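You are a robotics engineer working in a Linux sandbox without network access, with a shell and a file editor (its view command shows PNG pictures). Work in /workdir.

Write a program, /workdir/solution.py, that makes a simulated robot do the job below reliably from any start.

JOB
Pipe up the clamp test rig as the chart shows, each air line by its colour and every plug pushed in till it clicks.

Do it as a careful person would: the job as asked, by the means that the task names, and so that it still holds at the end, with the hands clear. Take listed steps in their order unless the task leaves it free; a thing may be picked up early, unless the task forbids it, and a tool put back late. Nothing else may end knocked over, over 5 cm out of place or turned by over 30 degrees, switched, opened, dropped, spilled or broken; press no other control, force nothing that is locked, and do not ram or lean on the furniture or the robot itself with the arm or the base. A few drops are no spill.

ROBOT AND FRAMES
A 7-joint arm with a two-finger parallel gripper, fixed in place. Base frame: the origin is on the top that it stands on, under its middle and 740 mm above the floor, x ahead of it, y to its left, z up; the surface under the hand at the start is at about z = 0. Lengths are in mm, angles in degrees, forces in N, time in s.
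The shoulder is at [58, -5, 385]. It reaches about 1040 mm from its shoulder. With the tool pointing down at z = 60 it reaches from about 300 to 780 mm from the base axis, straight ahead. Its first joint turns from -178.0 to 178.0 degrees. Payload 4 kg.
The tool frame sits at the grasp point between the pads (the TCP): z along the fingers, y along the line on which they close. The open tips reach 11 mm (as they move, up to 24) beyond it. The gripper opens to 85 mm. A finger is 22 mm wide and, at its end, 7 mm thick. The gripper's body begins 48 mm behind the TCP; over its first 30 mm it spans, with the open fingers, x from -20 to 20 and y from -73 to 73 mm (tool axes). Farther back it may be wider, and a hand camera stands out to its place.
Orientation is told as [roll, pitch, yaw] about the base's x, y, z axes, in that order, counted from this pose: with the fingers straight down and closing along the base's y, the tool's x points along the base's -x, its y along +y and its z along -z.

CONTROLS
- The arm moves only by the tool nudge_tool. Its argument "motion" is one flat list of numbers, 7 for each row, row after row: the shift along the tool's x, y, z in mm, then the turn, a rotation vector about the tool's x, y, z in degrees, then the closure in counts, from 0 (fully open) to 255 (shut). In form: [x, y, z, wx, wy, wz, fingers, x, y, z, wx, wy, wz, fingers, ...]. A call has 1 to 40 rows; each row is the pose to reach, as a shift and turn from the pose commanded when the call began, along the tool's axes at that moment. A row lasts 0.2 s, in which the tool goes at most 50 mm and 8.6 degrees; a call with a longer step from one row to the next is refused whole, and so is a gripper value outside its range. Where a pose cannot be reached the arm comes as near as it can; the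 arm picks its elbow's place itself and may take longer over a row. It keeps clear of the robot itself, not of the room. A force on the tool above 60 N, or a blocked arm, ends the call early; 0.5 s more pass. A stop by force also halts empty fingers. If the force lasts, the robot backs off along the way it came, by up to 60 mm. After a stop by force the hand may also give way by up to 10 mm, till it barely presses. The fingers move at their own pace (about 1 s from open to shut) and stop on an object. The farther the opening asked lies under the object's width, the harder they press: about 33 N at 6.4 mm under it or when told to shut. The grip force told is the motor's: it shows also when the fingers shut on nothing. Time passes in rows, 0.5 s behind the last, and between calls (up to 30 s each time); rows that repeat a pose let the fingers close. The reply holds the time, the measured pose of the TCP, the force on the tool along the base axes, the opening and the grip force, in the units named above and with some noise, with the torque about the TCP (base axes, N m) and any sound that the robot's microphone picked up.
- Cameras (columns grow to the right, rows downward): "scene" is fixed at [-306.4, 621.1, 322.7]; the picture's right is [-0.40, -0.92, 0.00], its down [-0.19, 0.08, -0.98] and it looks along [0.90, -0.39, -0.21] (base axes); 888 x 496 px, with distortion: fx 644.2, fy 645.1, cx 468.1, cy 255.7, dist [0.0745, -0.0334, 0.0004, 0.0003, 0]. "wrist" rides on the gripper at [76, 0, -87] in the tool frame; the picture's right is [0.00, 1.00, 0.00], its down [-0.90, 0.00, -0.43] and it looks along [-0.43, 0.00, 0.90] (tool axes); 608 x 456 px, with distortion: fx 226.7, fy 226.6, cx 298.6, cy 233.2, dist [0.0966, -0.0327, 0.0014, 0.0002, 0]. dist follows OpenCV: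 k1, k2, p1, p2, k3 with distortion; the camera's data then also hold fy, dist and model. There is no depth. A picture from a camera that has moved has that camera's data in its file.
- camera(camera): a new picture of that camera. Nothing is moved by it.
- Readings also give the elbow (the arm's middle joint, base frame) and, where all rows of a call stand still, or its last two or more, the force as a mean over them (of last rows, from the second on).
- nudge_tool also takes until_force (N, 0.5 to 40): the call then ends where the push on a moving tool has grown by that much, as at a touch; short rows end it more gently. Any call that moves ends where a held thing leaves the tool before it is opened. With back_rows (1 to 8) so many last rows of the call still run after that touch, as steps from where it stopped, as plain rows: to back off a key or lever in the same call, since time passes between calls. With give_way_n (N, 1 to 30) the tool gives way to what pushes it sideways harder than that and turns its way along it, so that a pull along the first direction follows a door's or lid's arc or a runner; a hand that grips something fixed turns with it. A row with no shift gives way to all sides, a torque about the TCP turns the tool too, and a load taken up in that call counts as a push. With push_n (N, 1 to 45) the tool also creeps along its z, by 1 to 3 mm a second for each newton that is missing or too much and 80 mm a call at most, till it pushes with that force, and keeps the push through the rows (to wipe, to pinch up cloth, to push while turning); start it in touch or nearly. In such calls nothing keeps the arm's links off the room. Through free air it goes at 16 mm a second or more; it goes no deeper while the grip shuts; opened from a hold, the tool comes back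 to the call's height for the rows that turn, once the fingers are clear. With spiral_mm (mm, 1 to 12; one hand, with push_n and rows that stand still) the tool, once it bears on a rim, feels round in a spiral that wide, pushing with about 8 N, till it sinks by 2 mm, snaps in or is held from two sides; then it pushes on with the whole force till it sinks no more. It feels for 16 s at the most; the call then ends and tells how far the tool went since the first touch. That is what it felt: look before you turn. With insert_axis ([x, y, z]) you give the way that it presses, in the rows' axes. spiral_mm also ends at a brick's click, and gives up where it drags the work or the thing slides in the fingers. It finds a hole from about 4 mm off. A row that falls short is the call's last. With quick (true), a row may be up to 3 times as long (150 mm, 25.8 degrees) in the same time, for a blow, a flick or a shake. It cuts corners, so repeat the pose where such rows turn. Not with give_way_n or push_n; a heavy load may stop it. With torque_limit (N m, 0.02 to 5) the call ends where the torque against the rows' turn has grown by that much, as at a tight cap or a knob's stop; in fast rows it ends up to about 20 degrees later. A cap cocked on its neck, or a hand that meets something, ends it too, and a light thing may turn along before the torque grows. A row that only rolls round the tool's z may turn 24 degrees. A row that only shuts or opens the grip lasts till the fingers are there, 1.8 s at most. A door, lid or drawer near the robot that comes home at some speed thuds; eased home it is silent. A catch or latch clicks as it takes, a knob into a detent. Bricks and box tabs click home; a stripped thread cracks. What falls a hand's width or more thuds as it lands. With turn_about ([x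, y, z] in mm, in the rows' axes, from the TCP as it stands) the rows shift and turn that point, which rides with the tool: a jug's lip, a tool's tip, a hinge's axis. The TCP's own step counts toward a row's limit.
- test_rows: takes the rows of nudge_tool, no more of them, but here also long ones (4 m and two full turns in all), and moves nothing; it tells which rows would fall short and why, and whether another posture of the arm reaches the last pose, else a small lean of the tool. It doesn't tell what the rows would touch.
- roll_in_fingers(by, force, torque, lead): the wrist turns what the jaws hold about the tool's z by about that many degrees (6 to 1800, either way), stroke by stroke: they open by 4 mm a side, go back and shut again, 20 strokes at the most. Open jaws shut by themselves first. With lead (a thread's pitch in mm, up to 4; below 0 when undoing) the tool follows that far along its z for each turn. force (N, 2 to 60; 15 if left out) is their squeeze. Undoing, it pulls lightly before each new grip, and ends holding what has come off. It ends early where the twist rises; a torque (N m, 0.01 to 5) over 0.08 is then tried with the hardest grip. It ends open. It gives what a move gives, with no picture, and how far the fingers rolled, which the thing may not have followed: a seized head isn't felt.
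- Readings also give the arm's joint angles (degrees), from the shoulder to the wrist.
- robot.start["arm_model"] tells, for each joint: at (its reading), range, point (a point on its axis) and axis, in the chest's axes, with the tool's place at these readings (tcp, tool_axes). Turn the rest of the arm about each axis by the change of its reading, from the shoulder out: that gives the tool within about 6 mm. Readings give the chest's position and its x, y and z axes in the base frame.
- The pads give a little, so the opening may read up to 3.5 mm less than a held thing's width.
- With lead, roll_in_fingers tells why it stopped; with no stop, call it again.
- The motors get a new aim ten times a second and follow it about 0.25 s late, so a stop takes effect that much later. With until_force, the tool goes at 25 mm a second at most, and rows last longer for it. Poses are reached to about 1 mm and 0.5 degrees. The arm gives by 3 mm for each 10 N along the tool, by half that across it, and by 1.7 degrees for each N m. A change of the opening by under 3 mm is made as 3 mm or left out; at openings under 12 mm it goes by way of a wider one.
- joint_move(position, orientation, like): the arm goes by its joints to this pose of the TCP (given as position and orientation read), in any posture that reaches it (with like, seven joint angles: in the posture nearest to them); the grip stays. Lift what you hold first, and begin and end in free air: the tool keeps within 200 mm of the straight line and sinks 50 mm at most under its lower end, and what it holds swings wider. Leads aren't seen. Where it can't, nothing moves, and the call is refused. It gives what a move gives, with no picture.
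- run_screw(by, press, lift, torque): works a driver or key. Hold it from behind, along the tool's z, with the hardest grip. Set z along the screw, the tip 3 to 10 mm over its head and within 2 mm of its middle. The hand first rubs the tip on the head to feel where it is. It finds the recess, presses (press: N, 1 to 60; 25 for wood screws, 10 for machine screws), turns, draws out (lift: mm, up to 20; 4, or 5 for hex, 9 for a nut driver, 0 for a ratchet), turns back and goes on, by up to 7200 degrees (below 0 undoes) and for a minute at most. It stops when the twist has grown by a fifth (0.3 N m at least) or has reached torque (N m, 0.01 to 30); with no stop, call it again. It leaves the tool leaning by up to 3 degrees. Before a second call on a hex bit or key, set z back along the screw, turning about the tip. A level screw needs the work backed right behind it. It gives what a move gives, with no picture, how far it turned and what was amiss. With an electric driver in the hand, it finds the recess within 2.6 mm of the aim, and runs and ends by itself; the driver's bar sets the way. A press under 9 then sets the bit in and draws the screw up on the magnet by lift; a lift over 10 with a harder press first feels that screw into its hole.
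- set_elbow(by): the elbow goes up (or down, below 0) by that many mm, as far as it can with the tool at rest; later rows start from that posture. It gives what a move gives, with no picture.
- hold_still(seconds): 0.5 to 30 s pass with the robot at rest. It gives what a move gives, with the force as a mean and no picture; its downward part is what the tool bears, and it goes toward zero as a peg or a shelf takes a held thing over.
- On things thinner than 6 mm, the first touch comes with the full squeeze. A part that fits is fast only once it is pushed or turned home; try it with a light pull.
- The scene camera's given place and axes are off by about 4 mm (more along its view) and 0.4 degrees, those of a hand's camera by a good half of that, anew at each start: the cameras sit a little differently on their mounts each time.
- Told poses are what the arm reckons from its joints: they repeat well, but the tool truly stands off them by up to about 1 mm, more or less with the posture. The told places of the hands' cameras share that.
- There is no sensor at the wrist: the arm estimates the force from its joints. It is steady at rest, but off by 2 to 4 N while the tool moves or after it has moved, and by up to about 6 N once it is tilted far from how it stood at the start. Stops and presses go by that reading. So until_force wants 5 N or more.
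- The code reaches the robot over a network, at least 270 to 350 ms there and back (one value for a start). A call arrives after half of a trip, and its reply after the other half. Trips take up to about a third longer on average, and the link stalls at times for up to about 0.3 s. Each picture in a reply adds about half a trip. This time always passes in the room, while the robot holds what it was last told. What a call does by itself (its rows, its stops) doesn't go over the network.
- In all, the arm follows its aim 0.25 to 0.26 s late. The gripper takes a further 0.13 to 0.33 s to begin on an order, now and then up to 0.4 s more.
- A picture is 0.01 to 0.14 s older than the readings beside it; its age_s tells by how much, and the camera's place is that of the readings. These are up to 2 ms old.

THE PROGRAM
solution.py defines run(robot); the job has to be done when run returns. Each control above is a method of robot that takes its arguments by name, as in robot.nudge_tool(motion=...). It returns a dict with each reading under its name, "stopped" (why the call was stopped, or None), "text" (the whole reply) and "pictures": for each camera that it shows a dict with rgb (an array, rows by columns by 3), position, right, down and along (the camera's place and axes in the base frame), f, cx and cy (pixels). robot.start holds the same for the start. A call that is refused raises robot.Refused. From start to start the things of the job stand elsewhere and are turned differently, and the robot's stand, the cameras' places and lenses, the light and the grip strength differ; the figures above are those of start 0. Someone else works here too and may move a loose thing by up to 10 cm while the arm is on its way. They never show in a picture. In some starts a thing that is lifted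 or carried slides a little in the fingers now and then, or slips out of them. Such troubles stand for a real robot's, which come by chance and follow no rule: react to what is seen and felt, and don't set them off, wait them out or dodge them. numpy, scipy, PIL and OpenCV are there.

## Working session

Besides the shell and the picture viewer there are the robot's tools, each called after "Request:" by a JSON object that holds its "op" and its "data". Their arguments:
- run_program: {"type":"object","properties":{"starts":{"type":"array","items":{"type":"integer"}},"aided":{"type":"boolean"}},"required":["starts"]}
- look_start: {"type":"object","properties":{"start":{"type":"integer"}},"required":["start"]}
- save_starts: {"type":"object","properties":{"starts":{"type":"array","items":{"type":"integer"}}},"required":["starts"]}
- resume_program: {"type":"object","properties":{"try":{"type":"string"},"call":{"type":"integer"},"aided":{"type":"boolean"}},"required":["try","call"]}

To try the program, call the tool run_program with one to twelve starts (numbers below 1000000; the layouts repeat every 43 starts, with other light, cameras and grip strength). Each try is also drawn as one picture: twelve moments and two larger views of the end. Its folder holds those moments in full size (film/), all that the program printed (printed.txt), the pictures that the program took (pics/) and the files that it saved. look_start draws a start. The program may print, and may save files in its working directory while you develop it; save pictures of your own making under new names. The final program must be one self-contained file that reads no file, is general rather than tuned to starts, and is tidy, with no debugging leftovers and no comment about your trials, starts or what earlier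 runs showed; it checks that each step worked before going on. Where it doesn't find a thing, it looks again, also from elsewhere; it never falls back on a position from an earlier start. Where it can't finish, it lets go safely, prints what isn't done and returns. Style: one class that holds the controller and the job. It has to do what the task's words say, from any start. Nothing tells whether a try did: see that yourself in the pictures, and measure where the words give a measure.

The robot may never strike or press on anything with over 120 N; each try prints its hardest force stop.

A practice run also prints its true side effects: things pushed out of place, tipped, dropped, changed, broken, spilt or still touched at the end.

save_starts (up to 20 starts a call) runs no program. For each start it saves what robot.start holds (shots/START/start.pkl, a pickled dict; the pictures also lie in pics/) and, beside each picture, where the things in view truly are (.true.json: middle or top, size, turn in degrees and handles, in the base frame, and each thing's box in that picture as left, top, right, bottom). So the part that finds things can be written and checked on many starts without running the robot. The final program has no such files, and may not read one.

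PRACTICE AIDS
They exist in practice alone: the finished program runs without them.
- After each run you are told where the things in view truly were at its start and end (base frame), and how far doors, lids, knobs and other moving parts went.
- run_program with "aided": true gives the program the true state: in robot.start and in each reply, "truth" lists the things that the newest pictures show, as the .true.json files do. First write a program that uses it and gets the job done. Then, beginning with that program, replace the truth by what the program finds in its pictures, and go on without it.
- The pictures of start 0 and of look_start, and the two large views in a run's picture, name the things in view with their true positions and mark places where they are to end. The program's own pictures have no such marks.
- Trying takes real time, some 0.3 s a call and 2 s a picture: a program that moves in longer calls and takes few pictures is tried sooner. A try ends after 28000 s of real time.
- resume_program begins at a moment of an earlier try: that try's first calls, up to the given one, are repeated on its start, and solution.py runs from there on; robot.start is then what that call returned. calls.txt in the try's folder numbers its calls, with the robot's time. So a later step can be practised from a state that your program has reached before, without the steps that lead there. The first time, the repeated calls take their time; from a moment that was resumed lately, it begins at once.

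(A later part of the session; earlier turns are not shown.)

```bash
cd /workdir && cmp core.py solution.py && wc -l core.py && cat core.py | sed -n 1,420p
```

```text
1024 core.py
"""Pipes up the clamp test rig: reads the chart, finds the air lines and clicks each plug into its port.

The job is planned in the rig's frame: u runs along the rig towards the robot's side, n out of the rig's
face and z up. A hand pose is [u, n, z, heading, lean, roll]: the heading is the way that a held plug
points, with the hand camera behind it; lean swings the fingers forwards and roll to the side.
"""
from itertools import permutations, product
from types import SimpleNamespace

import cv2
import numpy as np
from scipy import interpolate, ndimage, optimize, sparse, spatial
from scipy.spatial.transform import Rotation

UP = np.array([0.0, 0.0, 1.0])
OUT, RAISE = np.eye(6)[1:3]

# The rig, seen from the front.
PORT_NAMES = ['OUT', 'P', 'A', 'B', 'CLAMP', 'FREE']
PORT_PLACES = np.array([0.0, 150.3, 195.3, 240.3, 317.5, 413.5])
PORT_HEIGHT = 45.0
SOCKET_FRONT = 1.8
RIG_BOXES = np.array([[[-64, -90, -50], [477, 1, 8]], [[-30, -60, 0], [77, 2, 80]], [[-20, -45, 0], [20, -6, 103]],
                      [[128, -60, 0], [445, 2, 80]], [[165, -30, 0], [225, -6, 96]], [[430, -52, 0], [470, -4, 66]]],
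                     float)
BENCH_EDGE = 255.0

# The air lines. Hues are (green, warm) against the bench.
HUES = {'blue': (-0.14, -0.95), 'red': (-0.50, 1.0), 'yellow': (0.33, 1.33)}
PLUG_LYING, HOSE_LYING = 8.0, 3.5
PLUG_TIP, PLUG_SEATED = 32.0, 18.0
SLEEVE_ENDS = np.array([-13.8, 14.0])
LOOKS_SEATED = 23.0
USUAL_LENGTH = 370.0
CELL = 2.0

# Lanes along the rig as (least, best, greatest) n. A plan gives its own cost and a lane for each loose line,
# in the order in which they will be plugged, such that each plug will lie clear when its turn comes.
INNER, MIDDLE, OUTER = (58, 76, 88), (105, 120, 135), (197, 212, 230)
LANE_PLANS = [(0, MIDDLE, INNER, OUTER), (0, MIDDLE, OUTER, INNER),
              (0.5, (160, 175, 215), MIDDLE, INNER), (1.5, (160, 175, 215), INNER, MIDDLE),
              (2, INNER, (168, 180, 190), (212, 222, 232)), (2, INNER, (212, 222, 232), (168, 180, 190)),
              (0, (55, 95, 140), OUTER), (0, (105, 150, 235), INNER),
              (0, (50, 205, 238))]
LAST_LANE_START = 260.0

# The robot.
SHOULDER = np.array([60.0, 0.0, 385.0])
TOOL_LENGTH, FINGERTIPS = 310.0, 23.8
TOOL_AT_ZERO = np.diag([-1.0, 1.0, -1.0])
STAND_BOX = np.array([[[-95, -140, 0], [130, 220, 100]]], float)
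MAST_BEARING = 124.0
HAND = np.array([(x * thick + back, y * wide, FINGERTIPS - above) for x in (-1, 0, 1) for y in (-1, 0, 1)
                 for above, wide, thick, back in [(0, 18, 11, 0), (30, 25, 14, 0), (50, 43, 18, 0), (64, 50, 19, 0),
                                                  (78, 57, 20, 0), (96, 64, 22, 0), (104, 25, 25, -80)]])
SHUT = 255
TILTS = sorted(((lean, roll) for lean in (0, -12, 12, -22, 22) for roll in (0, -10, 10, -17, 17, -24, 24)),
               key=lambda tilt: abs(tilt[0]) + 1.5 * abs(tilt[1]))
ROLLS = [tilt for tilt in TILTS if not tilt[0]]
LEANS = [tilt for tilt in TILTS if not tilt[1]]
CARRY_HEIGHT = 62.0
LIFT = (CARRY_HEIGHT - PLUG_LYING) * RAISE
HELD = (0, 17)
FACING, ALONG, BACK = 270.0, 360.0, 185.0
TRIES_PER_LINE, COMBING_TRIES = 32, 18


def unit(heading):
    """Level unit vector(s) for heading(s) in degrees."""
    angle = np.radians(heading)
    return np.stack([np.cos(angle), np.sin(angle), np.zeros_like(angle)], -1)


def heading_of(vector, near=0.0):
    """Heading of a vector in degrees, within half a turn of `near`."""
    heading = np.degrees(np.arctan2(vector[..., 1], vector[..., 0]))
    return near + (heading - near + 180) % 360 - 180


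def tool_axes(pose):
    """The ways that a held plug and the fingers point at a hand pose."""
    lean, roll = np.radians(pose[4:6])
    ahead = unit(pose[3]) * np.cos(lean) + UP * np.sin(lean)
    down = unit(pose[3]) * np.sin(lean) - UP * np.cos(lean)
    return ahead, down * np.cos(roll) + unit(pose[3] + 90) * np.sin(roll)


def hand_pose(point, heading, tilt, held=(0, 0)):
    """The hand pose that brings a point, held so far ahead of and below the TCP, to `point`."""
    pose = np.r_[point, heading, tilt].astype(float)
    pose[:3] -= np.array(held[:2]) @ tool_axes(pose)
    return pose


def closure_for(opening):
    return round((85.3 - opening) / 0.337)


def box_gap(points, boxes):
    """The least distance between points and boxes; below zero inside."""
    return np.maximum(boxes[:, 0] - points[:, None], points[:, None] - boxes[:, 1]).max(-1).min()


def strip_gap(points, middle, heading, behind, ahead, half_width):
    """The least distance, seen from above, between points and a strip that runs along a heading."""
    along, across = ((points - middle) @ unit(np.array([heading, heading + 90])).T).T
    return np.max([-behind - along, along - ahead, np.abs(across) - half_width], 0).min(initial=100)


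def view_of(picture, fix=(0, 0, 0, 0, 0, 0)):
    """A picture with its camera, shifted and turned on its mount by `fix`."""
    axes = np.array([picture['right'], picture['down'], picture['along']], float)
    return SimpleNamespace(
        rgb=np.asarray(picture['rgb']),
        place=np.array(picture['position'], float) + np.array(fix[:3]) @ axes,
        axes=Rotation.from_rotvec(fix[3:], degrees=True).as_matrix() @ axes,
        focal=np.array([picture['f'], picture.get('fy', picture['f'])]),
        centre=np.array([picture['cx'], picture['cy']]),
        dist=np.array(picture.get('dist', np.zeros(5)), float))


def project(view, points):
    """Pixels of points; far outside the picture for points that the camera cannot see."""
    seen = (np.asarray(points, float) - view.place) @ view.axes.T
    depth = np.maximum(seen[..., 2], 1e-3)
    x, y = seen[..., 0] / depth, seen[..., 1] / depth
    r2 = x * x + y * y
    k1, k2, p1, p2, k3 = view.dist
    gain = 1 + r2 * (k1 + r2 * (k2 + r2 * k3))
    bent = np.stack([x * gain + 2 * p1 * x * y + p2 * (r2 + 2 * x * x),
                     y * gain + p1 * (r2 + 2 * y * y) + 2 * p2 * x * y], -1)
    return np.where((r2 < 2.6)[..., None], bent * view.focal + view.centre, -1e4)


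def sample(view, image, points):
    """What an image of the view holds at a two-dimensional array of points."""
    return cv2.remap(image, project(view, points).astype(np.float32), None, cv2.INTER_LINEAR)


def chroma(rgb):
    """Lightness, greenness and warmth of each pixel; the last two do not change in shade."""
    red, green, blue = np.moveaxis(np.log(rgb.astype(np.float32) + 8), -1, 0)
    return np.stack([(red + green + blue) / 3, green - (red + blue) / 2, red - blue], -1)


def rig_pattern():
    """Points (s, n, z) on and around the rig, with weights for how green and how light they look."""
    groups = [(np.arange(-60, 480, 25), [14], 0, 1.6, 0), ([-85, 495], [-20, 0], 0, 1, 0),
              ([-50, -38, 42, 60, 80, 100, 118, 278, 450, 465], [-6], 8, -1, -1.5),
              (np.arange(-55, 470, 35), [0], 4, -0.5, -1),
              ([-15, 15, 140, 172, 218, 250, 317, 413], [0], 24, -1, 0.5), ([172, 218], [0], 45, -1, 1),
              ([145, 195, 245, 317, 413], [-12], 78, -1, 2), ([355, 375], [-12], 66, 0, 2),
              ([0], [-26], 95, -1, -3)]
    pattern = np.array([(s, n, z, green, light) for along, out, z, green, light in groups
                        for s in along for n in out], float)
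    pattern[:, 3:] -= pattern[:, 3:].mean(0)
    return pattern


def guess_rig(view, cell=5):
    """The likeliest place (x, y, heading) of the rig's middle in a picture; or None."""
    light, green, warm = cv2.split(chroma(cv2.GaussianBlur(view.rgb, (0, 0), 0.8)))
    green, warm = green - np.percentile(green, 15), warm - np.median(warm)
    bench = (green > 0.1) & (green < 0.35) & (np.abs(warm) < 0.5)
    if not bench.any():
        return None
    features = np.dstack([np.clip((green - 0.05) / 0.08, 0, 1) * (np.abs(warm) < 0.7),
                          np.clip((light - np.median(light[bench])) / 0.45, -1, 1)]).astype(np.float32)
    pattern, steps, pad = rig_pattern(), np.arange(-1200.0, 1200, cell), 300 // cell + 1
    ground = np.dstack([*np.meshgrid(steps, steps), np.zeros((len(steps), len(steps)))])
    layers = {z: cv2.split(sample(view, features, ground + z * UP)) for z in set(pattern[:, 2])}
    size, found = len(steps) - 2 * pad, []
    for heading in np.arange(0, 360, 2.5):
        score = np.zeros((size, size), np.float32)
        for s, n, z, *weights in pattern:
            offset = (s - PORT_PLACES[-1] / 2) * unit(heading) + n * unit(heading - 90)
            i, j = np.round(offset[:2] / cell).astype(int) + pad
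            for layer, weight in zip(layers[z], weights):
                cv2.scaleAdd(layer[j:j + size, i:i + size], weight, score, score)
        j, i = np.unravel_index(score.argmax(), score.shape)
        found.append((score[j, i], np.array([steps[i + pad], steps[j + pad], heading])))
    return max(found, key=lambda item: item[0])[1]


def sockets_of(rig):
    """The middles of the six sockets in the base frame, for rig place(s) (x, y, heading)."""
    rig = np.asarray(rig, float)[..., None, :]
    middle = np.concatenate([rig[..., :2], np.full_like(rig[..., :1], PORT_HEIGHT)], -1)
    return middle + (PORT_PLACES - PORT_PLACES[-1] / 2)[:, None] * unit(rig[..., 2])


def find_sockets(view, rig, slack, cell=0.5):
    """Finds the row of sockets within `slack` mm of a rig place: {port: pixel} for those in sight."""
    x, y = np.meshgrid(*[np.arange(-11, 11.1, cell)] * 2)
    flats = np.max([np.abs(x * np.cos(a) + y * np.sin(a)) for a in np.radians([0, 60, 120])], 0)
    socket = np.select([np.hypot(x, y) < 3.9, (flats > 5.7) & (flats < 8)], [0.2, 0.55], 1.0)
    socket = cv2.GaussianBlur(socket.astype(np.float32), (0, 0), 0.6 / cell)
    first, along, out = sockets_of(rig)[0], unit(rig[2]), unit(rig[2] - 90)
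    margin = np.array([slack + 20, 2 * slack + 20])
    s, z = np.meshgrid(np.arange(-margin[0], PORT_PLACES[-1] + margin[0], cell), np.arange(-margin[1], margin[1], cell))
    face = sample(view, view.rgb.mean(-1, dtype=np.float32), first + s[..., None] * along + z[..., None] * UP)
    match = cv2.matchTemplate(face, socket, cv2.TM_CCOEFF_NORMED)
    corner = 11 - margin

    shifts = np.arange(-slack, slack + 1, 2.0)
    trials = rig + np.stack(np.meshgrid(shifts, shifts, shifts[::2] / 6), -1).reshape(-1, 3)
    rays = sockets_of(trials) - view.place
    hits = view.place + rays * ((first - view.place) @ out / (rays @ out))[..., None] - first
    cells = (np.stack([hits @ along, hits @ UP], -1) - corner) / cell
    near = ndimage.maximum_filter(match, 7)
    score = ndimage.map_coordinates(near, [cells[..., 1], cells[..., 0]], order=0).clip(0.3).sum(1)

    found = {}
    for port, (i, j) in enumerate(np.round(cells[score.argmax()]).astype(int)):
        patch = match[max(j - 8, 0):j + 9, max(i - 8, 0):i + 9]
        if patch.shape == (17, 17) and patch.max() > 0.72:
            dj, di = ndimage.center_of_mass((patch - patch.max() + 0.1).clip(0))
            s, z = corner + cell * np.array([i - 8 + di, j - 8 + dj])
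            found[port] = project(view, first + s * along + z * UP)
    return found


def fit_rig(sightings, rig):
    """The rig's place and the hand camera's error on its mount that explain the sockets seen."""
    def misses(values):
        sockets = sockets_of(values[:3])
        seen = [project(view_of(picture, values[3:]), sockets[port]) - pixel
                for picture, found in sightings for port, pixel in found.items()]
        return np.concatenate([*seen, values[3:] * 0.3 / np.array([2, 2, 5, 0.3, 0.3, 0.3])])

    fit = optimize.least_squares(misses, np.r_[rig, np.zeros(6)], loss='soft_l1', f_scale=0.5)
    return fit.x[:3], fit.x[3:], np.median(np.abs(fit.fun[:-6]))


def colour_masks(rgb, ground):
    """For each line's colour, how much of each pixel has it (0 to 1); `ground` is the background's own hue."""
    hues = np.array(list(HUES.values()))
    sizes = np.linalg.norm(hues, axis=1)
    along = (chroma(rgb)[..., 1:] - ground) @ (hues.T / sizes)
    shares = np.clip((along / sizes - 0.1) / 0.7, 0, 1) * (along == along.max(-1, keepdims=True))
    return {colour: shares[..., k].astype(np.float32) for k, colour in enumerate(HUES)}


def read_chart(view):
    """Which two ports each colour joins, from the order of the upright strokes on the chart; or None."""
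    u, up = np.meshgrid(np.arange(-340.0, 700, CELL), np.arange(-70.0, 300, CELL))
    rgb = sample(view, view.rgb, np.dstack([u, -215 - 0.5 * up, 0.87 * up]))
    light, green, warm = cv2.split(chroma(rgb))
    grey = (green < view.bench[0] - 0.07) & (np.abs(warm - view.bench[1]) < 0.4)
    paper = grey & (light > np.percentile(light, 90) - 0.6)
    if not paper.any():
        return None
    white = paper & (light >= np.percentile(light[paper], 70))
    layers = colour_masks(rgb, np.median([green[white], warm[white]], axis=1))
    paper = ndimage.median_filter(paper & (sum(layers.values()) < 0.15), 5)
    ends = []
    for colour, layer in layers.items():
        parts, _ = ndimage.label((layer > 0.2) & np.roll(paper, 7, 1) & np.roll(paper, -7, 1), np.ones((3, 3)))
        strokes = np.isin(parts, [k for k, (rows, _) in enumerate(ndimage.find_objects(parts), 1)
                                  if rows.stop - rows.start > 10])
        if strokes.sum() < 40:
            return None
        ends += [(place, colour) for place in np.percentile(u[strokes], [6, 94])]
    ends.sort()
    if np.diff([place for place, _ in ends]).min() < 16:
        return None
    return {colour: [port for port, end in enumerate(ends) if end[1] == colour] for colour in HUES}


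def plug_match(view, colour, middles, aheads):
    """How well the picture shows a sleeve of this colour at each of these middles and directions (-1 to 1)."""
    t, y = [grid.ravel() for grid in np.meshgrid(np.arange(-29.0, 18, 2), np.arange(-11.25, 12, 1.5))]
    radius = np.interp(t, [-17, -10], [3, 7.5])
    wanted = (np.tanh(radius - np.abs(y)) + 1) * (np.tanh(10 - t) + 1)
    tops = view.place - middles
    tops = tops - aheads * (tops * aheads).sum(-1, keepdims=True)
    tops /= np.linalg.norm(tops, axis=-1, keepdims=True)
    skin = np.column_stack([t, y, np.sqrt(np.maximum(radius ** 2 - y ** 2, 0))])
    frames = np.stack([aheads, np.cross(aheads, tops), tops], 1)
    seen = sample(view, view.masks[colour], middles[:, None] + skin @ frames)
    seen = seen - seen.mean(1, keepdims=True)
    return seen @ (wanted - wanted.mean()) / (wanted.std() * len(t) * (seen.std(1) + 0.02))


def search(score, start, reach):
    """Maximises a score of three values on ever finer grids; gives the values and their score."""
    best = np.array(start, float)
    grid = np.stack(np.meshgrid(*[np.linspace(-1, 1, 7)] * 3), -1).reshape(-1, 3)
    for scale in (1, 0.4, 0.16, 0.06):
        trials = best + grid * reach * scale
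        scores = score(trials)
        best = trials[scores.argmax()]
    return best, scores.max()


def fit_plug(view, colour, point, heading):
    """The plug that lies on the bench about here: its sleeve's middle and its heading; or None."""
    def score(trials):
        middles = np.column_stack([trials[:, :2], np.full(len(trials), PLUG_LYING)])
        return plug_match(view, colour, middles, unit(trials[:, 2]))

    best, match = search(score, [point[0], point[1], heading], [8, 8, 30])
    return SimpleNamespace(middle=np.r_[best[:2], PLUG_LYING], heading=best[2], match=match) if match > 0.7 else None


def plug_in_port(view, colour, u):
    """How far out from the rig's face a plug of this colour seems to sit in the port at u; or None."""
    n, shift = [grid.ravel() for grid in np.meshgrid(np.arange(12.0, 36, 0.25), np.arange(-3.0, 4))]
    match = plug_match(view, colour, np.column_stack([u + shift, n, np.full_like(n, PORT_HEIGHT)]),
                       unit(np.full_like(n, FACING)))
    return n[match.argmax()] if match.max() > 0.7 else None


def sleeve_ends(view, colour, pose, held):
    """How far ahead of the TCP the held sleeve seems to begin and to end."""
    ahead, down = tool_axes(pose)
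    t, y = np.meshgrid(np.arange(-35.0, 30, 0.25), np.arange(-6.0, 7))
    points = pose[:3] + held[1] * down + t[..., None] * ahead + y[..., None] * np.cross(ahead, down)
    share = sample(view, view.masks[colour], points).mean(0)
    return t[0, share >= 0.8 * share.max()][[0, -1]]


def trace(own, others):
    """The cells along the longest run of a colour, which may dip under the other lines; or None."""
    solid = cv2.GaussianBlur(own, (0, 0), 0.8) > 0.45
    parts, count = ndimage.label(solid, np.ones((3, 3)))
    sizes = np.bincount(parts.ravel()) * (np.arange(count + 1) > 0)
    if sizes.max() < 30:
        return None
    solid = sizes[parts] >= 10
    cells = np.argwhere(ndimage.binary_dilation(solid | (others > 0.4), iterations=3))
    cost = (1 / (0.03 + cv2.GaussianBlur(own + 0.15 * others, (0, 0), 1.2)))[tuple(cells.T)]
    pairs = spatial.cKDTree(cells).query_pairs(2.3, output_type='ndarray')
    weights = np.linalg.norm(cells[pairs[:, 0]] - cells[pairs[:, 1]], axis=1) * cost[pairs].mean(1)
    graph = sparse.csr_matrix((weights, pairs.T), (len(cells), len(cells)))
    end = np.argmax(sizes[parts[tuple(cells.T)]])
    for _ in range(2):
        costs, before = sparse.csgraph.dijkstra(graph, False, end, True)
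        end = np.argmax(np.where(solid[tuple(cells.T)] & np.isfinite(costs), costs, -1))
    chain = [end]
    while before[chain[-1]] >= 0:
        chain.append(before[chain[-1]])
    return cells[chain]


def find_lines(view):
    """Each air line in a picture from above: its path in even steps, its lying plugs and the lines on top of it."""
    u, n = np.meshgrid(np.arange(-320.0, 760, CELL), np.arange(-70.0, BENCH_EDGE + 8, CELL))
    ground = np.dstack([u, n, np.full(u.shape, 5.0)])
    free = (n > -16) | (u < -80) | (u > 495)
    layers = {colour: sample(view, mask, ground) * free for colour, mask in view.masks.items()}
    lines = {}
    for colour, own in layers.items():
        cells = trace(own, sum(layers.values()) - own)
        if cells is None:
            continue
        points = ground[tuple(cells.T)]
        arcs = np.r_[0, np.cumsum(np.linalg.norm(np.diff(points, axis=0), axis=1))]
        if arcs[-1] < 40:
            continue
        path = interpolate.interp1d(arcs, points, axis=0)(np.arange(0, arcs[-1], CELL))
        path = ndimage.gaussian_filter1d(path, 2, axis=0, mode='nearest')
        plugs = [fit_plug(view, colour, way[5], heading_of(way[3] - way[18])) for way in (path, path[::-1])]
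        metal = [plug.middle + t * unit(plug.heading) + y * unit(plug.heading + 90)
                 for plug in plugs if plug for t, y in ((14, -7), (14, 7), (20, -4), (20, 4), (26, 0), (PLUG_TIP, 0))]
        shown = {other: sample(view, mask, path[None]) for other, mask in view.masks.items()}
        lines[colour] = SimpleNamespace(
            path=path, plugs=plugs, body=np.vstack([ground[own > 0.5], *metal]), hidden=0,
            under={other for other in shown if (shown[other] > shown[colour] + 0.1).sum() > 1})
    return lines


def turned(line):
    """The same line, told from its other end."""
    return SimpleNamespace(**{**vars(line), 'path': line.path[::-1], 'plugs': line.plugs[::-1]})


def ends_of(line):
    """Where the middles of a line's two plugs are."""
    return [plug.middle if plug else point for plug, point in zip(line.plugs, line.path[[5, -6]])]


def holds_on(line):
    """The places (point, heading, way behind the plug) to grip a line at or near the start of its path."""
    path, plug = line.path, line.plugs[0]
    holds = [(plug.middle, plug.heading, 0)] if plug else []
    for k in range(22 if plug else 6, len(path) - (22 if line.plugs[1] else 6), 3):
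        if path[k, 1] < BENCH_EDGE - 12:
            behind = k * CELL - 10 + (0 if plug else line.hidden)
            holds.append((np.r_[path[k, :2], HOSE_LYING], heading_of(path[k - 5] - path[k + 5]), behind))
    return holds


def bodies(lines, but):
    """The points that the lines of the other colours cover."""
    return np.vstack([line.body for colour, line in lines.items() if colour != but] + [np.zeros((0, 3))])


def tangling(lines, lanes, order):
    """How much the lines would drag on each other if they were moved to their lanes in this order."""
    places, cost = {colour: lines[colour].path[::3] for colour in lanes}, 0
    for k, colour in enumerate(order):
        for other in set(lanes) - {colour}:
            beside = places[other][:, 1].mean()
            cost += 6 * (other in lines[colour].under and other not in order[:k])
            cost += 4 * (other in order[k:] and spatial.distance.cdist(lanes[colour], places[other]).min() < 15)
            cost += 1.5 * ((places[colour][:, 1].mean() > beside) != (lanes[colour][0, 1] > beside))
        places[colour] = lanes[colour]
    return cost


class Piper:
    """Drives the arm and does the job."""

    def __init__(self, robot):
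        self.robot = robot
        self.reading = robot.start
        self.closure = 0
        self.fix = np.zeros(6)
        self.origin, self.axes, self.shoulder = np.zeros(3), np.eye(3), SHOULDER
```

```bash
cd /workdir && sed -n 420,760p core.py
```

```text
        self.origin, self.axes, self.shoulder = np.zeros(3), np.eye(3), SHOULDER
        self.names, self.ports, self.boxes = PORT_NAMES, PORT_PLACES, RIG_BOXES
        self.aim = self.measured()
        self.bench = None
        self.snapped = False
        self.piping, self.lengths, self.sitting = {}, {}, {}
        self.clicked, self.misses, self.taken = set(), [], []

    # Frames

    def set_rig(self, rig):
        """Lays the working frame on the rig, with u running towards the robot's side."""
        sockets, along, out = sockets_of(rig), unit(rig[2]), unit(rig[2] - 90)
        self.names, self.boxes = PORT_NAMES, RIG_BOXES
        if (SHOULDER - sockets.mean(0)) @ along < 0:
            sockets, along, self.names = sockets[::-1], -along, PORT_NAMES[::-1]
            self.boxes = np.sort(RIG_BOXES * [-1, 1, 1] + [PORT_PLACES[-1], 0, 0], axis=1)
        self.axes = np.array([along, out, UP])
        self.origin = sockets[0] - SOCKET_FRONT * out - PORT_HEIGHT * UP
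        self.ports = (sockets - self.origin) @ along
        self.shoulder = self.axes @ (SHOULDER - self.origin)

    def measured(self):
        """The tool's place and axes in the base frame, as last read."""
        turn = Rotation.from_euler('xyz', self.reading['orientation'], degrees=True).as_matrix()
        return np.array(self.reading['position'], float), turn @ TOOL_AT_ZERO

    def to_base(self, pose):
        ahead, down = np.array(tool_axes(pose)) @ self.axes
        return self.origin + pose[:3] @ self.axes, np.column_stack([-ahead, np.cross(ahead, down), down])

    def to_pose(self, place, turn):
        """The hand pose of a tool frame, its heading counted as the wrist is now wound."""
        point, ahead, down = self.axes @ (place - self.origin), -self.axes @ turn[:, 0], self.axes @ turn[:, 2]
        joints = self.reading['joint angles']
        wound = (joints[6] + joints[4] * np.cos(np.radians(joints[5]))) * np.linalg.det(self.axes)
        heading = heading_of(ahead, self.inwards(point) + wound)
        return np.r_[point, heading, np.degrees(np.arcsin([ahead[2], down @ unit(heading + 90)]))]

    def inwards(self, point):
        """The heading from a point to the robot: the middle of the wrist's turning range there."""
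        return heading_of(self.shoulder - point[:3], FACING)

    @property
    def pose(self):
        return self.to_pose(*self.measured())

    # Moving and looking

    def go(self, *poses, step=40, hold=0, **options):
        """Moves through the poses in straight lines; tells why it stopped, if it did."""
        way = [self.to_pose(*self.aim)]
        for pose in poses:
            change = np.array(pose, float) - way[-1]
            count = int(max(np.linalg.norm(change[:3]) / step, np.linalg.norm(change[3:]) / 7)) + 1
            way += list(way[-1] + np.outer(np.arange(1, count + 1) / count, change))
        frames = [self.to_base(pose) for pose in way[1:] + way[-1:] * hold]
        for first in range(0, len(frames), 22):
            place, turn = self.aim
            rows = [[*(turn.T @ (to - place)), *Rotation.from_matrix(turn.T @ axes).as_rotvec(degrees=True),
                     self.closure] for to, axes in frames[first:first + 22]]
            self.reading = self.robot.nudge_tool(motion=np.ravel(rows).tolist(), **options)
            self.snapped |= 'snap' in str(self.reading.get('heard'))
            if self.reading['stopped']:
                self.aim = self.measured()
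                return self.reading['stopped']
            self.aim = frames[first + len(rows) - 1]
        return None

    def move(self, *poses, step=40):
        """Moves through free air, in short stages near the mast or the base, and checks that the hand has arrived."""
        stops = [k for k, pose in enumerate(poses[:-1], 1)
                 if self.bearing(pose) > MAST_BEARING - 60 or np.linalg.norm(self.wrist(pose)) < 310]
        for stage in np.split(np.array(poses, float), stops):
            stopped = self.go(*stage, step=step)
            if stopped:
                raise RuntimeError(stopped)
            self.raise_elbow()
        for _ in range(3):
            miss = self.pose - poses[-1]
            if np.linalg.norm(miss[:3]) < 5 and np.linalg.norm(miss[3:]) < 4:
                return
            if np.linalg.norm(miss[:3]) > 30:
                break
            self.go(poses[-1], hold=3)
            self.aim = self.measured()
        raise RuntimeError('the hand fell short of its aim')

    def raise_elbow(self):
        """Brings the elbow back up when it has swung far aside, or towards the mast."""
        elbow = heading_of(np.array(self.reading['elbow']) - SHOULDER)
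        swing = elbow - self.bearing(self.pose)
        if abs(swing) > 25 or (swing > 4 and elbow > MAST_BEARING - 42):
            self.reading = self.robot.set_elbow(by=200)

    def travel(self, pose, height=150):
        """Goes to a pose over the top of the rig and the air lines."""
        here, above = self.pose, np.array(pose, float)
        here[2] = max(here[2], height)
        above[2] = max(above[2], height)
        self.move(here, *self.detour(here, above), pose)

    def rise_to(self, pose):
        """Goes to a pose high above the bench; by the joints, if the wrist has flipped over on the way."""
        try:
            self.travel(pose)
        finally:
            if abs(self.reading['joint angles'][4]) > 90:
                self.aim, here = self.measured(), self.pose
                self.go(np.r_[here[:2], pose[2], here[3:]])
                place, turn = self.to_base(pose)
                orientation = Rotation.from_matrix(turn @ TOOL_AT_ZERO).as_euler('xyz', degrees=True)
                self.reading = self.robot.joint_move(position=place.tolist(), orientation=orientation.tolist(),
                                                     like=[float(self.bearing(pose)), 25, 0, 90, 0, 65, 0])
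                self.aim = self.measured()
                self.move(pose)

    def picture(self, camera='wrist'):
        return self.robot.camera(camera=camera)['pictures'][camera]

    # Finding the rig

    def wide_pictures(self):
        """Pictures in which to look for the rig: those of the start, then new ones with the hand elsewhere."""
        yield from (self.robot.start['pictures'][camera] for camera in ('scene', 'wrist'))
        for point in np.array([[380.0, 0, 400], [330, 220, 400], [330, -220, 400]]):
            self.origin, self.axes, self.shoulder = np.zeros(3), np.eye(3), SHOULDER
            self.move(np.r_[self.pose[:2], point[2], self.pose[3], 0, 0], [*point, self.inwards(point) + 150, 0, 0])
            yield from (self.picture(camera) for camera in ('scene', 'wrist'))

    def find_rig(self):
        """Finds the rig roughly in a wide picture, then exactly by its sockets."""
        for picture in self.wide_pictures():
            guess = guess_rig(view_of(picture))
            try:
                if guess is not None and self.measure_rig(guess):
                    return
            except RuntimeError as trouble:
                print(f'Looking again: {trouble}.')
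        raise RuntimeError('the rig was not found')

    def measure_rig(self, rig):
        """Looks at the sockets from several sides, which also calibrates the hand camera."""
        self.set_rig(rig)
        above = np.array([205, 90, 340, FACING, 0, 0])
        if self.shoulder[1] > 0 or self.overreach(above):
            return False
        self.travel(above, height=340)
        sightings, slack = [], 48
        for pose in ([205, 90, 210, FACING, 20, 0], [310, 70, 140, FACING - 40, 20, 0],
                     [170, 70, 140, FACING + 40, 20, 0], [330, 50, 115, FACING, 20, 0],
                     [110, 50, 115, FACING, 20, 0]):
            self.move(pose)
            picture = self.picture()
            found = find_sockets(view_of(picture, self.fix), rig, slack)
            if not sightings and len(found) < 4:
                return False
            sightings.append((picture, found))
            rig, self.fix, miss = fit_rig(sightings, rig)
            self.set_rig(rig)
            slack = 8
        return miss < 0.8 and sum(len(found) for _, found in sightings) >= 12

    def look(self):
        """A picture from the hand, placed in the working frame and sorted by colour."""
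        view = view_of(self.picture(), self.fix)
        view.place, view.axes = self.axes @ (view.place - self.origin), view.axes @ self.axes.T
        if self.bench is None:
            u, n = np.meshgrid(np.arange(0.0, 420, 4), np.arange(20.0, 200, 4))
            self.bench = np.median(chroma(sample(view, view.rgb, np.dstack([u, n, 0 * u]))), axis=(0, 1))[1:]
        view.bench, view.masks = self.bench, colour_masks(view.rgb, self.bench)
        return view

    # What the arm can do

    def wrist(self, pose):
        """Where the wrist is at a pose, from the shoulder and along the base's axes."""
        return (pose[:3] - TOOL_LENGTH * tool_axes(pose)[1] - self.shoulder) @ self.axes

    def bearing(self, pose):
        return heading_of(self.wrist(pose))

    def overreach(self, pose):
        """By how much a pose is beyond what the arm can do, or too near the mast on its stand."""
        stretch = np.linalg.norm(self.wrist(pose))
        excess = [275 - stretch, stretch - 705, abs(pose[3] - self.inwards(pose)) - 160,
                  3 * (self.bearing(pose) - (MAST_BEARING - 32))]
        return np.clip(excess, 0, None).sum()

    def crowding(self, pose):
        """By how much the hand comes too near the rig or the robot's stand at a pose."""
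        ahead, down = tool_axes(pose)
        points = pose[:3] + HAND @ np.array([ahead, np.cross(ahead, down), down])
        to_rig, to_stand = box_gap(points, self.boxes), box_gap(self.origin + points @ self.axes, STAND_BOX)
        return max(0, 5 - to_rig) + max(0, 10 - to_stand)

    def hindrance(self, pose):
        return self.overreach(pose) + self.crowding(pose)

    def easiest(self, point, heading, held=(0, 0), tilts=TILTS):
        """The least tilted hand pose that can bring a held point there."""
        poses = [hand_pose(point, heading, tilt, held) for tilt in tilts]
        if not self.hindrance(poses[0]):
            return poses[0]
        return min(poses, key=lambda pose: 10 * self.hindrance(pose) + np.abs(pose[4:]).sum())

    def detour(self, *poses):
        """The way on from the first pose through the others, moved out from the rig where the arm has no room."""
        way = []
        for start, goal in zip(poses, poses[1:]):
            count = int(np.linalg.norm(self.wrist(goal) - self.wrist(start)) / 70) + 2
            for pose in np.linspace(start, goal, count)[1:-1]:
                way.append(min((pose + out * OUT for out in range(0, 81, 10)),
                               key=lambda moved: self.hindrance(moved) + moved[1] / 5))
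            way.append(goal)
        return way

    # Taking hold and letting go

    def fingers(self, closure):
        """Opens or shuts the fingers with the hand at rest; gives the opening."""
        self.closure = closure
        self.go(self.to_pose(*self.aim), hold=1)
        return self.reading['gripper_width']

    def settle(self, pose):
        """Takes out what is left of the hand's error at a pose in free air."""
        miss = pose - self.pose
        if np.linalg.norm(miss[:3]) > 0.7:
            self.go(self.to_pose(*self.aim) + np.r_[miss[:3], 0, 0, 0])

    def grip_at(self, point, heading, behind, opening, flipped):
        """The least tilted grip that takes a plug or hose off the bench at this point; or None."""
        turn = heading_of(unit(heading + flipped), self.inwards(point))
        for tilt in LEANS if behind else TILTS:
            lean, roll = np.radians(np.abs(tilt))
            depth = (point[2] - 0.8 - (opening / 2 + 7) * np.sin(roll) - 11 * np.sin(lean)) / np.cos(roll)
            pose = hand_pose(point, turn, tilt, (0, FINGERTIPS - depth))
            if not self.hindrance(pose):
                return SimpleNamespace(pose=pose, point=point, heading=heading, held=(0, FINGERTIPS - depth),
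                                       behind=behind, opening=opening, flipped=flipped)
        return None

    def best_grip(self, holds, others, attempt):
        """The best grip at one of these holds, nearer to the plug with each attempt to move it; or None.

        A square grip holds the plug fit to be plugged in.
        """
        best = None
        for point, heading, behind in holds:
            for opening, flipped in ((15, 0), (15, 180)) if behind else ((28, 0), (22, 0), (28, 180), (22, 180)):
                clear = strip_gap(others, point, heading, 11, 11, opening / 2 + 7) > 1.5
                cost = (30 + 0.4 * attempt * behind if behind else 28 - opening) + 120 * (not clear) + flipped / 9
                cost += 50 * sum(np.linalg.norm(point[:2] - miss[:2]) < 12 for miss in self.misses)
                grip = (not best or cost < best.cost) and self.grip_at(point, heading, behind, opening, flipped)
                if grip:
                    grip.cost = cost + 2 * np.abs(grip.pose[4:]).sum()
                    grip.square = (clear and not (behind or flipped or grip.pose[4:].any())
                                   and strip_gap(others, point, heading, 25, PLUG_TIP, 5) > 0)
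                    best = grip if not best or grip.cost < best.cost else best
        return best

    def take(self, lines, colour, end):
        """Takes hold of a line by or near one of its ends, after a close look at the place."""
        plugged = [np.array([self.ports[port], 0, 0]) for port in self.plugged(colour)]
        holds = [hold for hold in holds_on(turned(lines[colour]) if end else lines[colour])
                 if all(np.linalg.norm(hold[0] - port) > 165 for port in plugged) or not hold[2]]
        place = ends_of(lines[colour])[end]
        attempt = 1 + sum(np.linalg.norm(place - before) < 15 for before in self.taken)
        plan = self.best_grip(holds, bodies(lines, colour), attempt)
        if not plan:
            self.misses.append(place)
            raise RuntimeError(f'there is no way to take hold of the {colour} line')
        self.closure = closure_for(plan.opening)
        over = plan.point + 20 * unit(plan.pose[3])
        self.travel(self.easiest(np.r_[over[:2], 135], plan.pose[3]))

        close = find_lines(self.look())
        ways = [close[colour], turned(close[colour])] if colour in close else []
        holds = [(point, heading, behind and max(plan.behind + (plan.point - point) @ unit(plan.heading), 20))
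                 for way in ways for point, heading, behind in holds_on(way)
                 if np.linalg.norm(point - plan.point) < 60 and unit(heading) @ unit(plan.heading) > 0.5]
        grip = self.best_grip(holds, np.vstack([bodies(close, colour), bodies(lines, colour)]), attempt)
        if not grip or grip.cost > plan.cost + 60:
            self.misses.append(plan.point)
            raise RuntimeError(f'the {colour} line does not lie as it seemed')
        self.grasp(grip)
        self.taken.append(place)
        return grip

    def grasp(self, grip):
        """Brings the open fingers down round a plug or hose and shuts them on it."""
        self.misses.append(grip.point)
        self.closure = closure_for(grip.opening)
        down = np.r_[tool_axes(grip.pose)[1], 0, 0, 0]
        self.move(grip.pose - 105 * down, grip.pose - 22 * down)
        self.settle(grip.pose - 22 * down)
        self.go(grip.pose, step=5, until_force=10)
        short = self.pose[2] - grip.pose[2]
        if short > (3 if grip.behind else 8):
            raise RuntimeError('the fingers came down on something')
        width = self.fingers(SHUT)
        if not (2 < width < 11 if grip.behind else 11 < width < 21):
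            raise RuntimeError('the fingers did not close on the line')
        grip.square = grip.square and short < 3 and width > 14.8
        if grip.square:
            grip.held = (0, (grip.point - self.pose[:3]) @ down[:3])
        self.misses.clear()

    def carry(self, *poses, step=25):
        """Moves what the fingers hold and makes sure that they still hold it."""
        width = self.reading['gripper_width']
        self.move(*poses, step=step)
        if self.reading['gripper_width'] < width - 3:
            raise RuntimeError('the line slipped out of the fingers')

    def lay(self, grip, spot, heading):
        """Puts the held line down so that its plug lies at this spot."""
        here = self.pose
        if abs(here[5]) > 5 and here[1] < 70:
            here[1:3] = 90, here[2] + 1
            self.carry(here, step=15)
            if abs(here[5]) > 12:
                self.let_go()
                return
        here[2] = max(here[2], (grip.pose + LIFT)[2] if grip.point[2] < PORT_HEIGHT else 0)
        point = spot - grip.behind * unit(heading)
        middle = self.inwards(point)
        heading = np.clip(heading_of(unit(heading + grip.flipped), here[3]), middle - 158, middle + 158)
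        pose = self.easiest(np.r_[point[:2], PLUG_LYING], heading, grip.held)
        lean, roll = np.radians(np.abs(pose[4:]))
        pose[2] = FINGERTIPS * np.cos(lean) * np.cos(roll) + 20 * np.sin(roll) + 14 * np.sin(lean) + 2
        self.carry(here, step=15)
        self.carry(*self.detour(here, pose + LIFT), pose + 16 * RAISE)
        self.go(pose, step=5, until_force=10)
        self.let_go()

    def let_go(self):
        """Eases any load off the hand, opens the fingers a little and lifts them clear."""
        self.go(self.pose)
        self.fingers(min(self.closure, closure_for(27)))
```

```bash
cd /workdir && sed -n 760,1030p core.py
```

```text
        self.fingers(min(self.closure, closure_for(27)))
        here = self.pose
        if here[2] < 135:
            here[1] += np.clip(PLUG_SEATED + 4 - here[1], 0, 8)
            self.go(here, here - (140 - here[2]) * np.r_[tool_axes(here)[1], 0, 0, 0], step=25)

    def give_up_hold(self):
        """After a mishap: lowers to the bench whatever the fingers still hold, and lets go."""
        self.aim, here = self.measured(), self.pose
        if self.closure == SHUT and self.reading['gripper_width'] > 2 and here[2] > FINGERTIPS + 12:
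            here[1] = np.clip(here[1], 75, BENCH_EDGE - 40)
            self.go(here, np.r_[here[:2], FINGERTIPS + 4, here[3:]], step=5, until_force=12)
        self.let_go()

    # Plugging in

    def plugged(self, colour):
        """The ports that a line has clicked into."""
        return self.clicked & set(self.piping[colour])

    def plug_in(self, grip, colour, port, forwards):
        """Carries the held plug round to a port and pushes it in; tells whether it went in."""
        u, held = self.ports[port], grip.held
        turns = [(70, 100, 45), (15, 62, 15)] if forwards else [(-5, 78, -70), (-5, 58, -35)]
        bends = [self.easiest([u + du, n, CARRY_HEIGHT], FACING + turn, held, ROLLS) for du, n, turn in turns]
        tilt = self.easiest([u, PLUG_TIP, PORT_HEIGHT], FACING, held, ROLLS)[4:]
        touch = hand_pose([u, PLUG_TIP, PORT_HEIGHT], FACING, tilt, held)
        way = self.detour(*bends, touch + 16 * OUT + (CARRY_HEIGHT - PORT_HEIGHT) * RAISE)

        lifted = self.pose + LIFT
        self.carry(lifted, step=15)
        self.carry(*self.detour(lifted, bends[0]), *way, touch + 10 * OUT, step=20)
        slid = sleeve_ends(self.look(), colour, self.pose, held) - SLEEVE_ENDS
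        if np.abs(slid).max() < 6.5:
            touch += slid.mean() * OUT
            self.move(touch + 6 * OUT)
            self.settle(touch + 6 * OUT)
            if self.enter(touch[1]):
                self.push_home(port, 27)
                self.let_go()
                return True
        self.go(self.pose)
        self.move(way[-1], step=15)
        if self.plugged(colour):
            self.carry(*self.detour(way[-1], *bends[::-1]), step=15)
        else:
            self.draw_back(held)
        return False

    def draw_back(self, held):
        """Turns the held plug away from the rig with a pull on its line, so that the free end stays on the bench."""
        here = self.pose
        poses = [self.easiest([here[0] - pull, 70, CARRY_HEIGHT + 15], FACING - 92, held)
                 for pull in range(160, -1, -20)]
        self.carry(*self.detour(here, min(poses, key=self.hindrance)), step=15)

    def enter(self, touch):
        """Feels the held plug's tip into the socket ahead, which it meets at this n; tells whether it is in."""
        self.snapped = False
        self.go(self.to_pose(*self.aim) - (6 + PLUG_TIP - PLUG_SEATED) * OUT, step=3, until_force=9)
        if self.snapped or self.pose[1] < touch - 3:
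            return True
        self.go(self.pose + 2 * OUT)
        self.go(self.to_pose(*self.aim), hold=2, push_n=25, spiral_mm=6, insert_axis=[-1, 0, 0])
        self.aim = self.measured()
        return self.snapped or self.pose[1] < touch - 3

    def push_home(self, port, force):
        """Pushes the held plug into its port as far as it goes and listens for the click."""
        self.go(self.to_pose(*self.aim) - 40 * OUT, step=4, until_force=force)
        self.go(self.pose)
        if self.snapped:
            self.clicked.add(port)

    def press_again(self, port):
        """Pushes home a plug that sits in its port without a click; gives the grip if it came out instead."""
        point = np.array([self.ports[port], self.sitting[port] - 1.5, PORT_HEIGHT])
        grip = SimpleNamespace(pose=self.easiest(point, FACING, HELD, ROLLS), point=point, heading=FACING,
                               held=HELD, behind=0, opening=26, flipped=0, square=False)
        self.closure = closure_for(grip.opening)
        self.travel(grip.pose - 105 * np.r_[tool_axes(grip.pose)[1], 0, 0, 0])
        self.grasp(grip)
        self.snapped = False
        self.push_home(port, 33)
        if self.sitting[port] < LOOKS_SEATED:
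            self.clicked.add(port)
        if port in self.clicked or self.go(self.pose + 40 * OUT, step=4, until_force=18):
            self.let_go()
            return None
        return grip

    # Sorting the lines on the bench

    def survey(self):
        """Finds the lines from above, each told from its plugged or else its far end, and checks the ports."""
        for point in ([280, 90, 335], [380, 130, 335], [150, 130, 335]):
            self.closure = closure_for(27)
            self.rise_to(self.easiest(point, FACING))
            view = self.look()
            lines = find_lines(view)
            if len(lines) == len(HUES):
                break
        for colour, line in lines.items():
            for port in self.piping[colour]:
                self.sitting[port] = plug_in_port(view, colour, self.ports[port])
                gone = np.linalg.norm(line.body[:, :2] - [self.ports[port], 10], axis=1).min() > 55
                if gone or (self.sitting[port] or 0) > LOOKS_SEATED:
                    self.clicked.discard(port)
            plugged = self.plugged(colour)
            ends = np.array(ends_of(line))
            if all(line.plugs) and not plugged:
                self.lengths[colour] = max(self.lengths.get(colour, 0), np.linalg.norm(ends[1] - ends[0]))
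            line.hidden = max(0, self.lengths.get(colour, USUAL_LENGTH) + 30 - len(line.path) * CELL)
            if np.argmin(np.linalg.norm(ends - [self.ports[min(plugged)], 0, 0], axis=1) if plugged else ends[:, 0]):
                lines[colour] = turned(line)
        return lines

    def lane_moves(self, line, colour, lane):
        """Where a loose line would lie in a lane, and the moves (end, spot, heading) that bring it there."""
        least, n, greatest = lane
        first, length = self.piping[colour][0], self.lengths.get(colour, USUAL_LENGTH)
        start = max([self.ports[first] + 15] + [self.ports[b] + 45 for a, b in self.piping.values() if a < first])
        while start < LAST_LANE_START and self.overreach(hand_pose([start - 25, n, PLUG_LYING], FACING, (0, 0), HELD)):
            start += 10
        start = min(start, LAST_LANE_START)
        (far, near), moves = ends_of(line), []
        if not least < near[1] < greatest or far[0] < start - 30:
            near = np.array([np.clip(far[0], start, LAST_LANE_START) + length, n, PLUG_LYING])
            moves.append((1, near, ALONG))
        spot = np.array([min(near[0] - length - 4, LAST_LANE_START), n, PLUG_LYING])
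        beside_others = np.interp(170, line.path[:, 0], line.path[:, 1]) if far[0] < 170 else far[1]
        if far[0] > spot[0] + 60:
            moves.insert(0, (0, spot, BACK))
        elif not least < beside_others < greatest:
            moves.append((0, spot, BACK))
        return np.linspace(spot - [PLUG_TIP, 0, 0], spot + [length + PLUG_TIP, 0, 0], 60), moves

    def comb(self, lines):
        """Makes the next move that sorts the loose lines into lanes, upper ones first; tells whether one was due."""
        loose = [colour for colour in self.piping if colour in lines and not self.plugged(colour)]
        options = []
        for cost, *lanes in (plan for plan in LANE_PLANS if len(plan) == len(loose) + 1):
            places, moves = {}, {}
            for colour, lane in zip(loose, lanes):
                places[colour], moves[colour] = self.lane_moves(lines[colour], colour, lane)
                for end, spot, heading in moves[colour]:
                    pose = self.easiest(spot, heading, HELD)
                    cost += 1 + abs(spot[1] - ends_of(lines[colour])[end][1]) / 200
                    cost += self.hindrance(pose) + abs(pose[5]) / 24
            for order in permutations(colour for colour in loose if moves[colour]):
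                options.append((cost + tangling(lines, places, order), order and (order[0], *moves[order[0]][0])))
        move = min(options, key=lambda option: option[0])[1]
        if move:
            colour, end, spot, heading = move
            if len(self.misses) % 4 > 1:
                end = 1 - end
                spot, heading = self.swing_place(lines, colour, end)
            self.lay(self.take(lines, colour, end), spot, heading)
        return bool(move)

    def swing_place(self, lines, colour, end):
        """A spot and heading for one end of a loose line that draw its other end out of a tight place."""
        pivot, length = ends_of(lines[colour])[1 - end], self.lengths.get(colour, USUAL_LENGTH)
        spots = []
        for n, pull in product(range(105, 206, 10), (0, 30, 60)):
            reach = np.sqrt(length ** 2 - (n - pivot[1]) ** 2) + pull
            spots.append((0.3 * abs(n - 160) - pull, np.array([pivot[0] + (reach if end else -reach), n, PLUG_LYING]),
                          ALONG if end else BACK))
        return self.clearest(spots, bodies(lines, colour))

    def rest_place(self, lines, colour, grip):
        """A spot and heading where the plug that is next can be laid down, clear of the rest, for a square grip."""
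        length, plugged = self.lengths.get(colour, USUAL_LENGTH), self.plugged(colour)
        if plugged:
            start = np.array([self.ports[min(plugged)], 10, PLUG_LYING])
            side = np.array([1 if min(plugged) == self.piping[colour][0] else -1, 1, 1])
            spots = [(2 * abs(angle - 26) + abs(slack - 55) / 2, start + side * (length - slack) * unit(angle),
                      heading_of(side * unit(angle - 34), FACING))
                     for angle in range(16, 34, 2) for slack in (40, 55, 70)]
        else:
            far = self.pose[:3] + grip.behind * unit(grip.heading)
            span = ends_of(lines[colour])[1] - far
            near = far + span * min(1, length / np.linalg.norm(span))
            spots = [(0.3 * abs(n - min(near[1], 170)) + slack * max(n, near[1]) / 150,
                      np.array([near[0] + slack - 4 - np.sqrt(length ** 2 - (n - near[1]) ** 2), n, PLUG_LYING]), BACK)
                     for n in range(75, 216, 10) for slack in (0, 25, 50, 75)]
        return self.clearest(spots, bodies(lines, colour))

    def clearest(self, spots, others):
        """Of these (cost, spot, heading) for a plug, the best spot and heading that the other lines leave free."""
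        def total(item):
            cost, spot, heading = item
            cost += 8 * max(0, 32 - strip_gap(others, spot, heading, 30, PLUG_TIP, 0))
            cost += 6 * max(0, 10 - strip_gap(others, spot, heading, 110, 0, 0))
            return cost + 10 * self.hindrance(hand_pose(spot, heading, (0, 0), HELD))

        return min(spots, key=total)[1:]

    # The job

    def find_piping(self):
        """Reads the chart till two views agree; the lines and ports farther from the robot come first."""
        self.move([205, 90, 335, FACING, 0, 0])
        self.look()
        readings = []
        for u, n, z, lean in ((205, -20, 340, 35), (260, 0, 320, 40), (150, -40, 360, 30), (110, 0, 320, 40),
                              (230, -50, 340, 30), (205, 40, 300, 45)):
            self.move([u, n, z, FACING, lean, 0])
            piping = read_chart(self.look())
            if piping and piping in readings:
                self.piping = dict(sorted(piping.items(), key=lambda item: item[1]))
                return
            readings.append(piping)
        raise RuntimeError('the chart could not be read')

    def step(self, lines, colour, may_comb):
        """Does the next thing for a line: sorts the loose lines, frees a plug, plugs it in or pushes it home."""
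        if colour not in lines:
            raise RuntimeError(f'the {colour} line was not found')
        open_ports = [port for port in self.piping[colour] if port not in self.clicked]
        sitting = [port for port in open_ports if self.sitting[port]]
        loose = len(open_ports) == 2
        if sitting:
            grip = self.press_again(sitting[0])
            if not grip:
                return
        elif loose and may_comb and self.comb(lines):
            return
        else:
            grip = self.take(lines, colour, 0 if loose else 1)
            if grip.square and self.plug_in(grip, colour, open_ports[0], open_ports[0] == self.piping[colour][1]):
                return
        self.lay(grip, *self.rest_place(lines, colour, grip))

    def pipe_up(self):
        """Works through the lines, with a new look before each step and after the last."""
        tries = dict.fromkeys(self.piping, 0)
        for _ in range(len(tries) * TRIES_PER_LINE + 5):
            try:
                lines = self.survey()
                due = [colour for colour, ports in self.piping.items()
                       if not self.clicked >= set(ports) and tries[colour] < TRIES_PER_LINE]
                if not due:
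                    return
                tries[due[0]] += 1 if due[0] in lines else 6
                self.step(lines, due[0], tries[due[0]] <= COMBING_TRIES)
            except (RuntimeError, self.robot.Refused) as trouble:
                print(f'Trying again: {trouble}.')
                self.give_up_hold()

    def work(self):
        """Does the job and tells what is left undone."""
        try:
            self.find_rig()
            self.find_piping()
            self.pipe_up()
        except (RuntimeError, self.robot.Refused) as trouble:
            print(f'Stopped: {trouble}.')
            self.give_up_hold()
        undone = ', '.join(name for port, name in enumerate(self.names) if port not in self.clicked)
        print(f'Not done: no plug has clicked into {undone}.' if undone else 'All six plugs have clicked in.')


def run(robot):
    Piper(robot).work()
```

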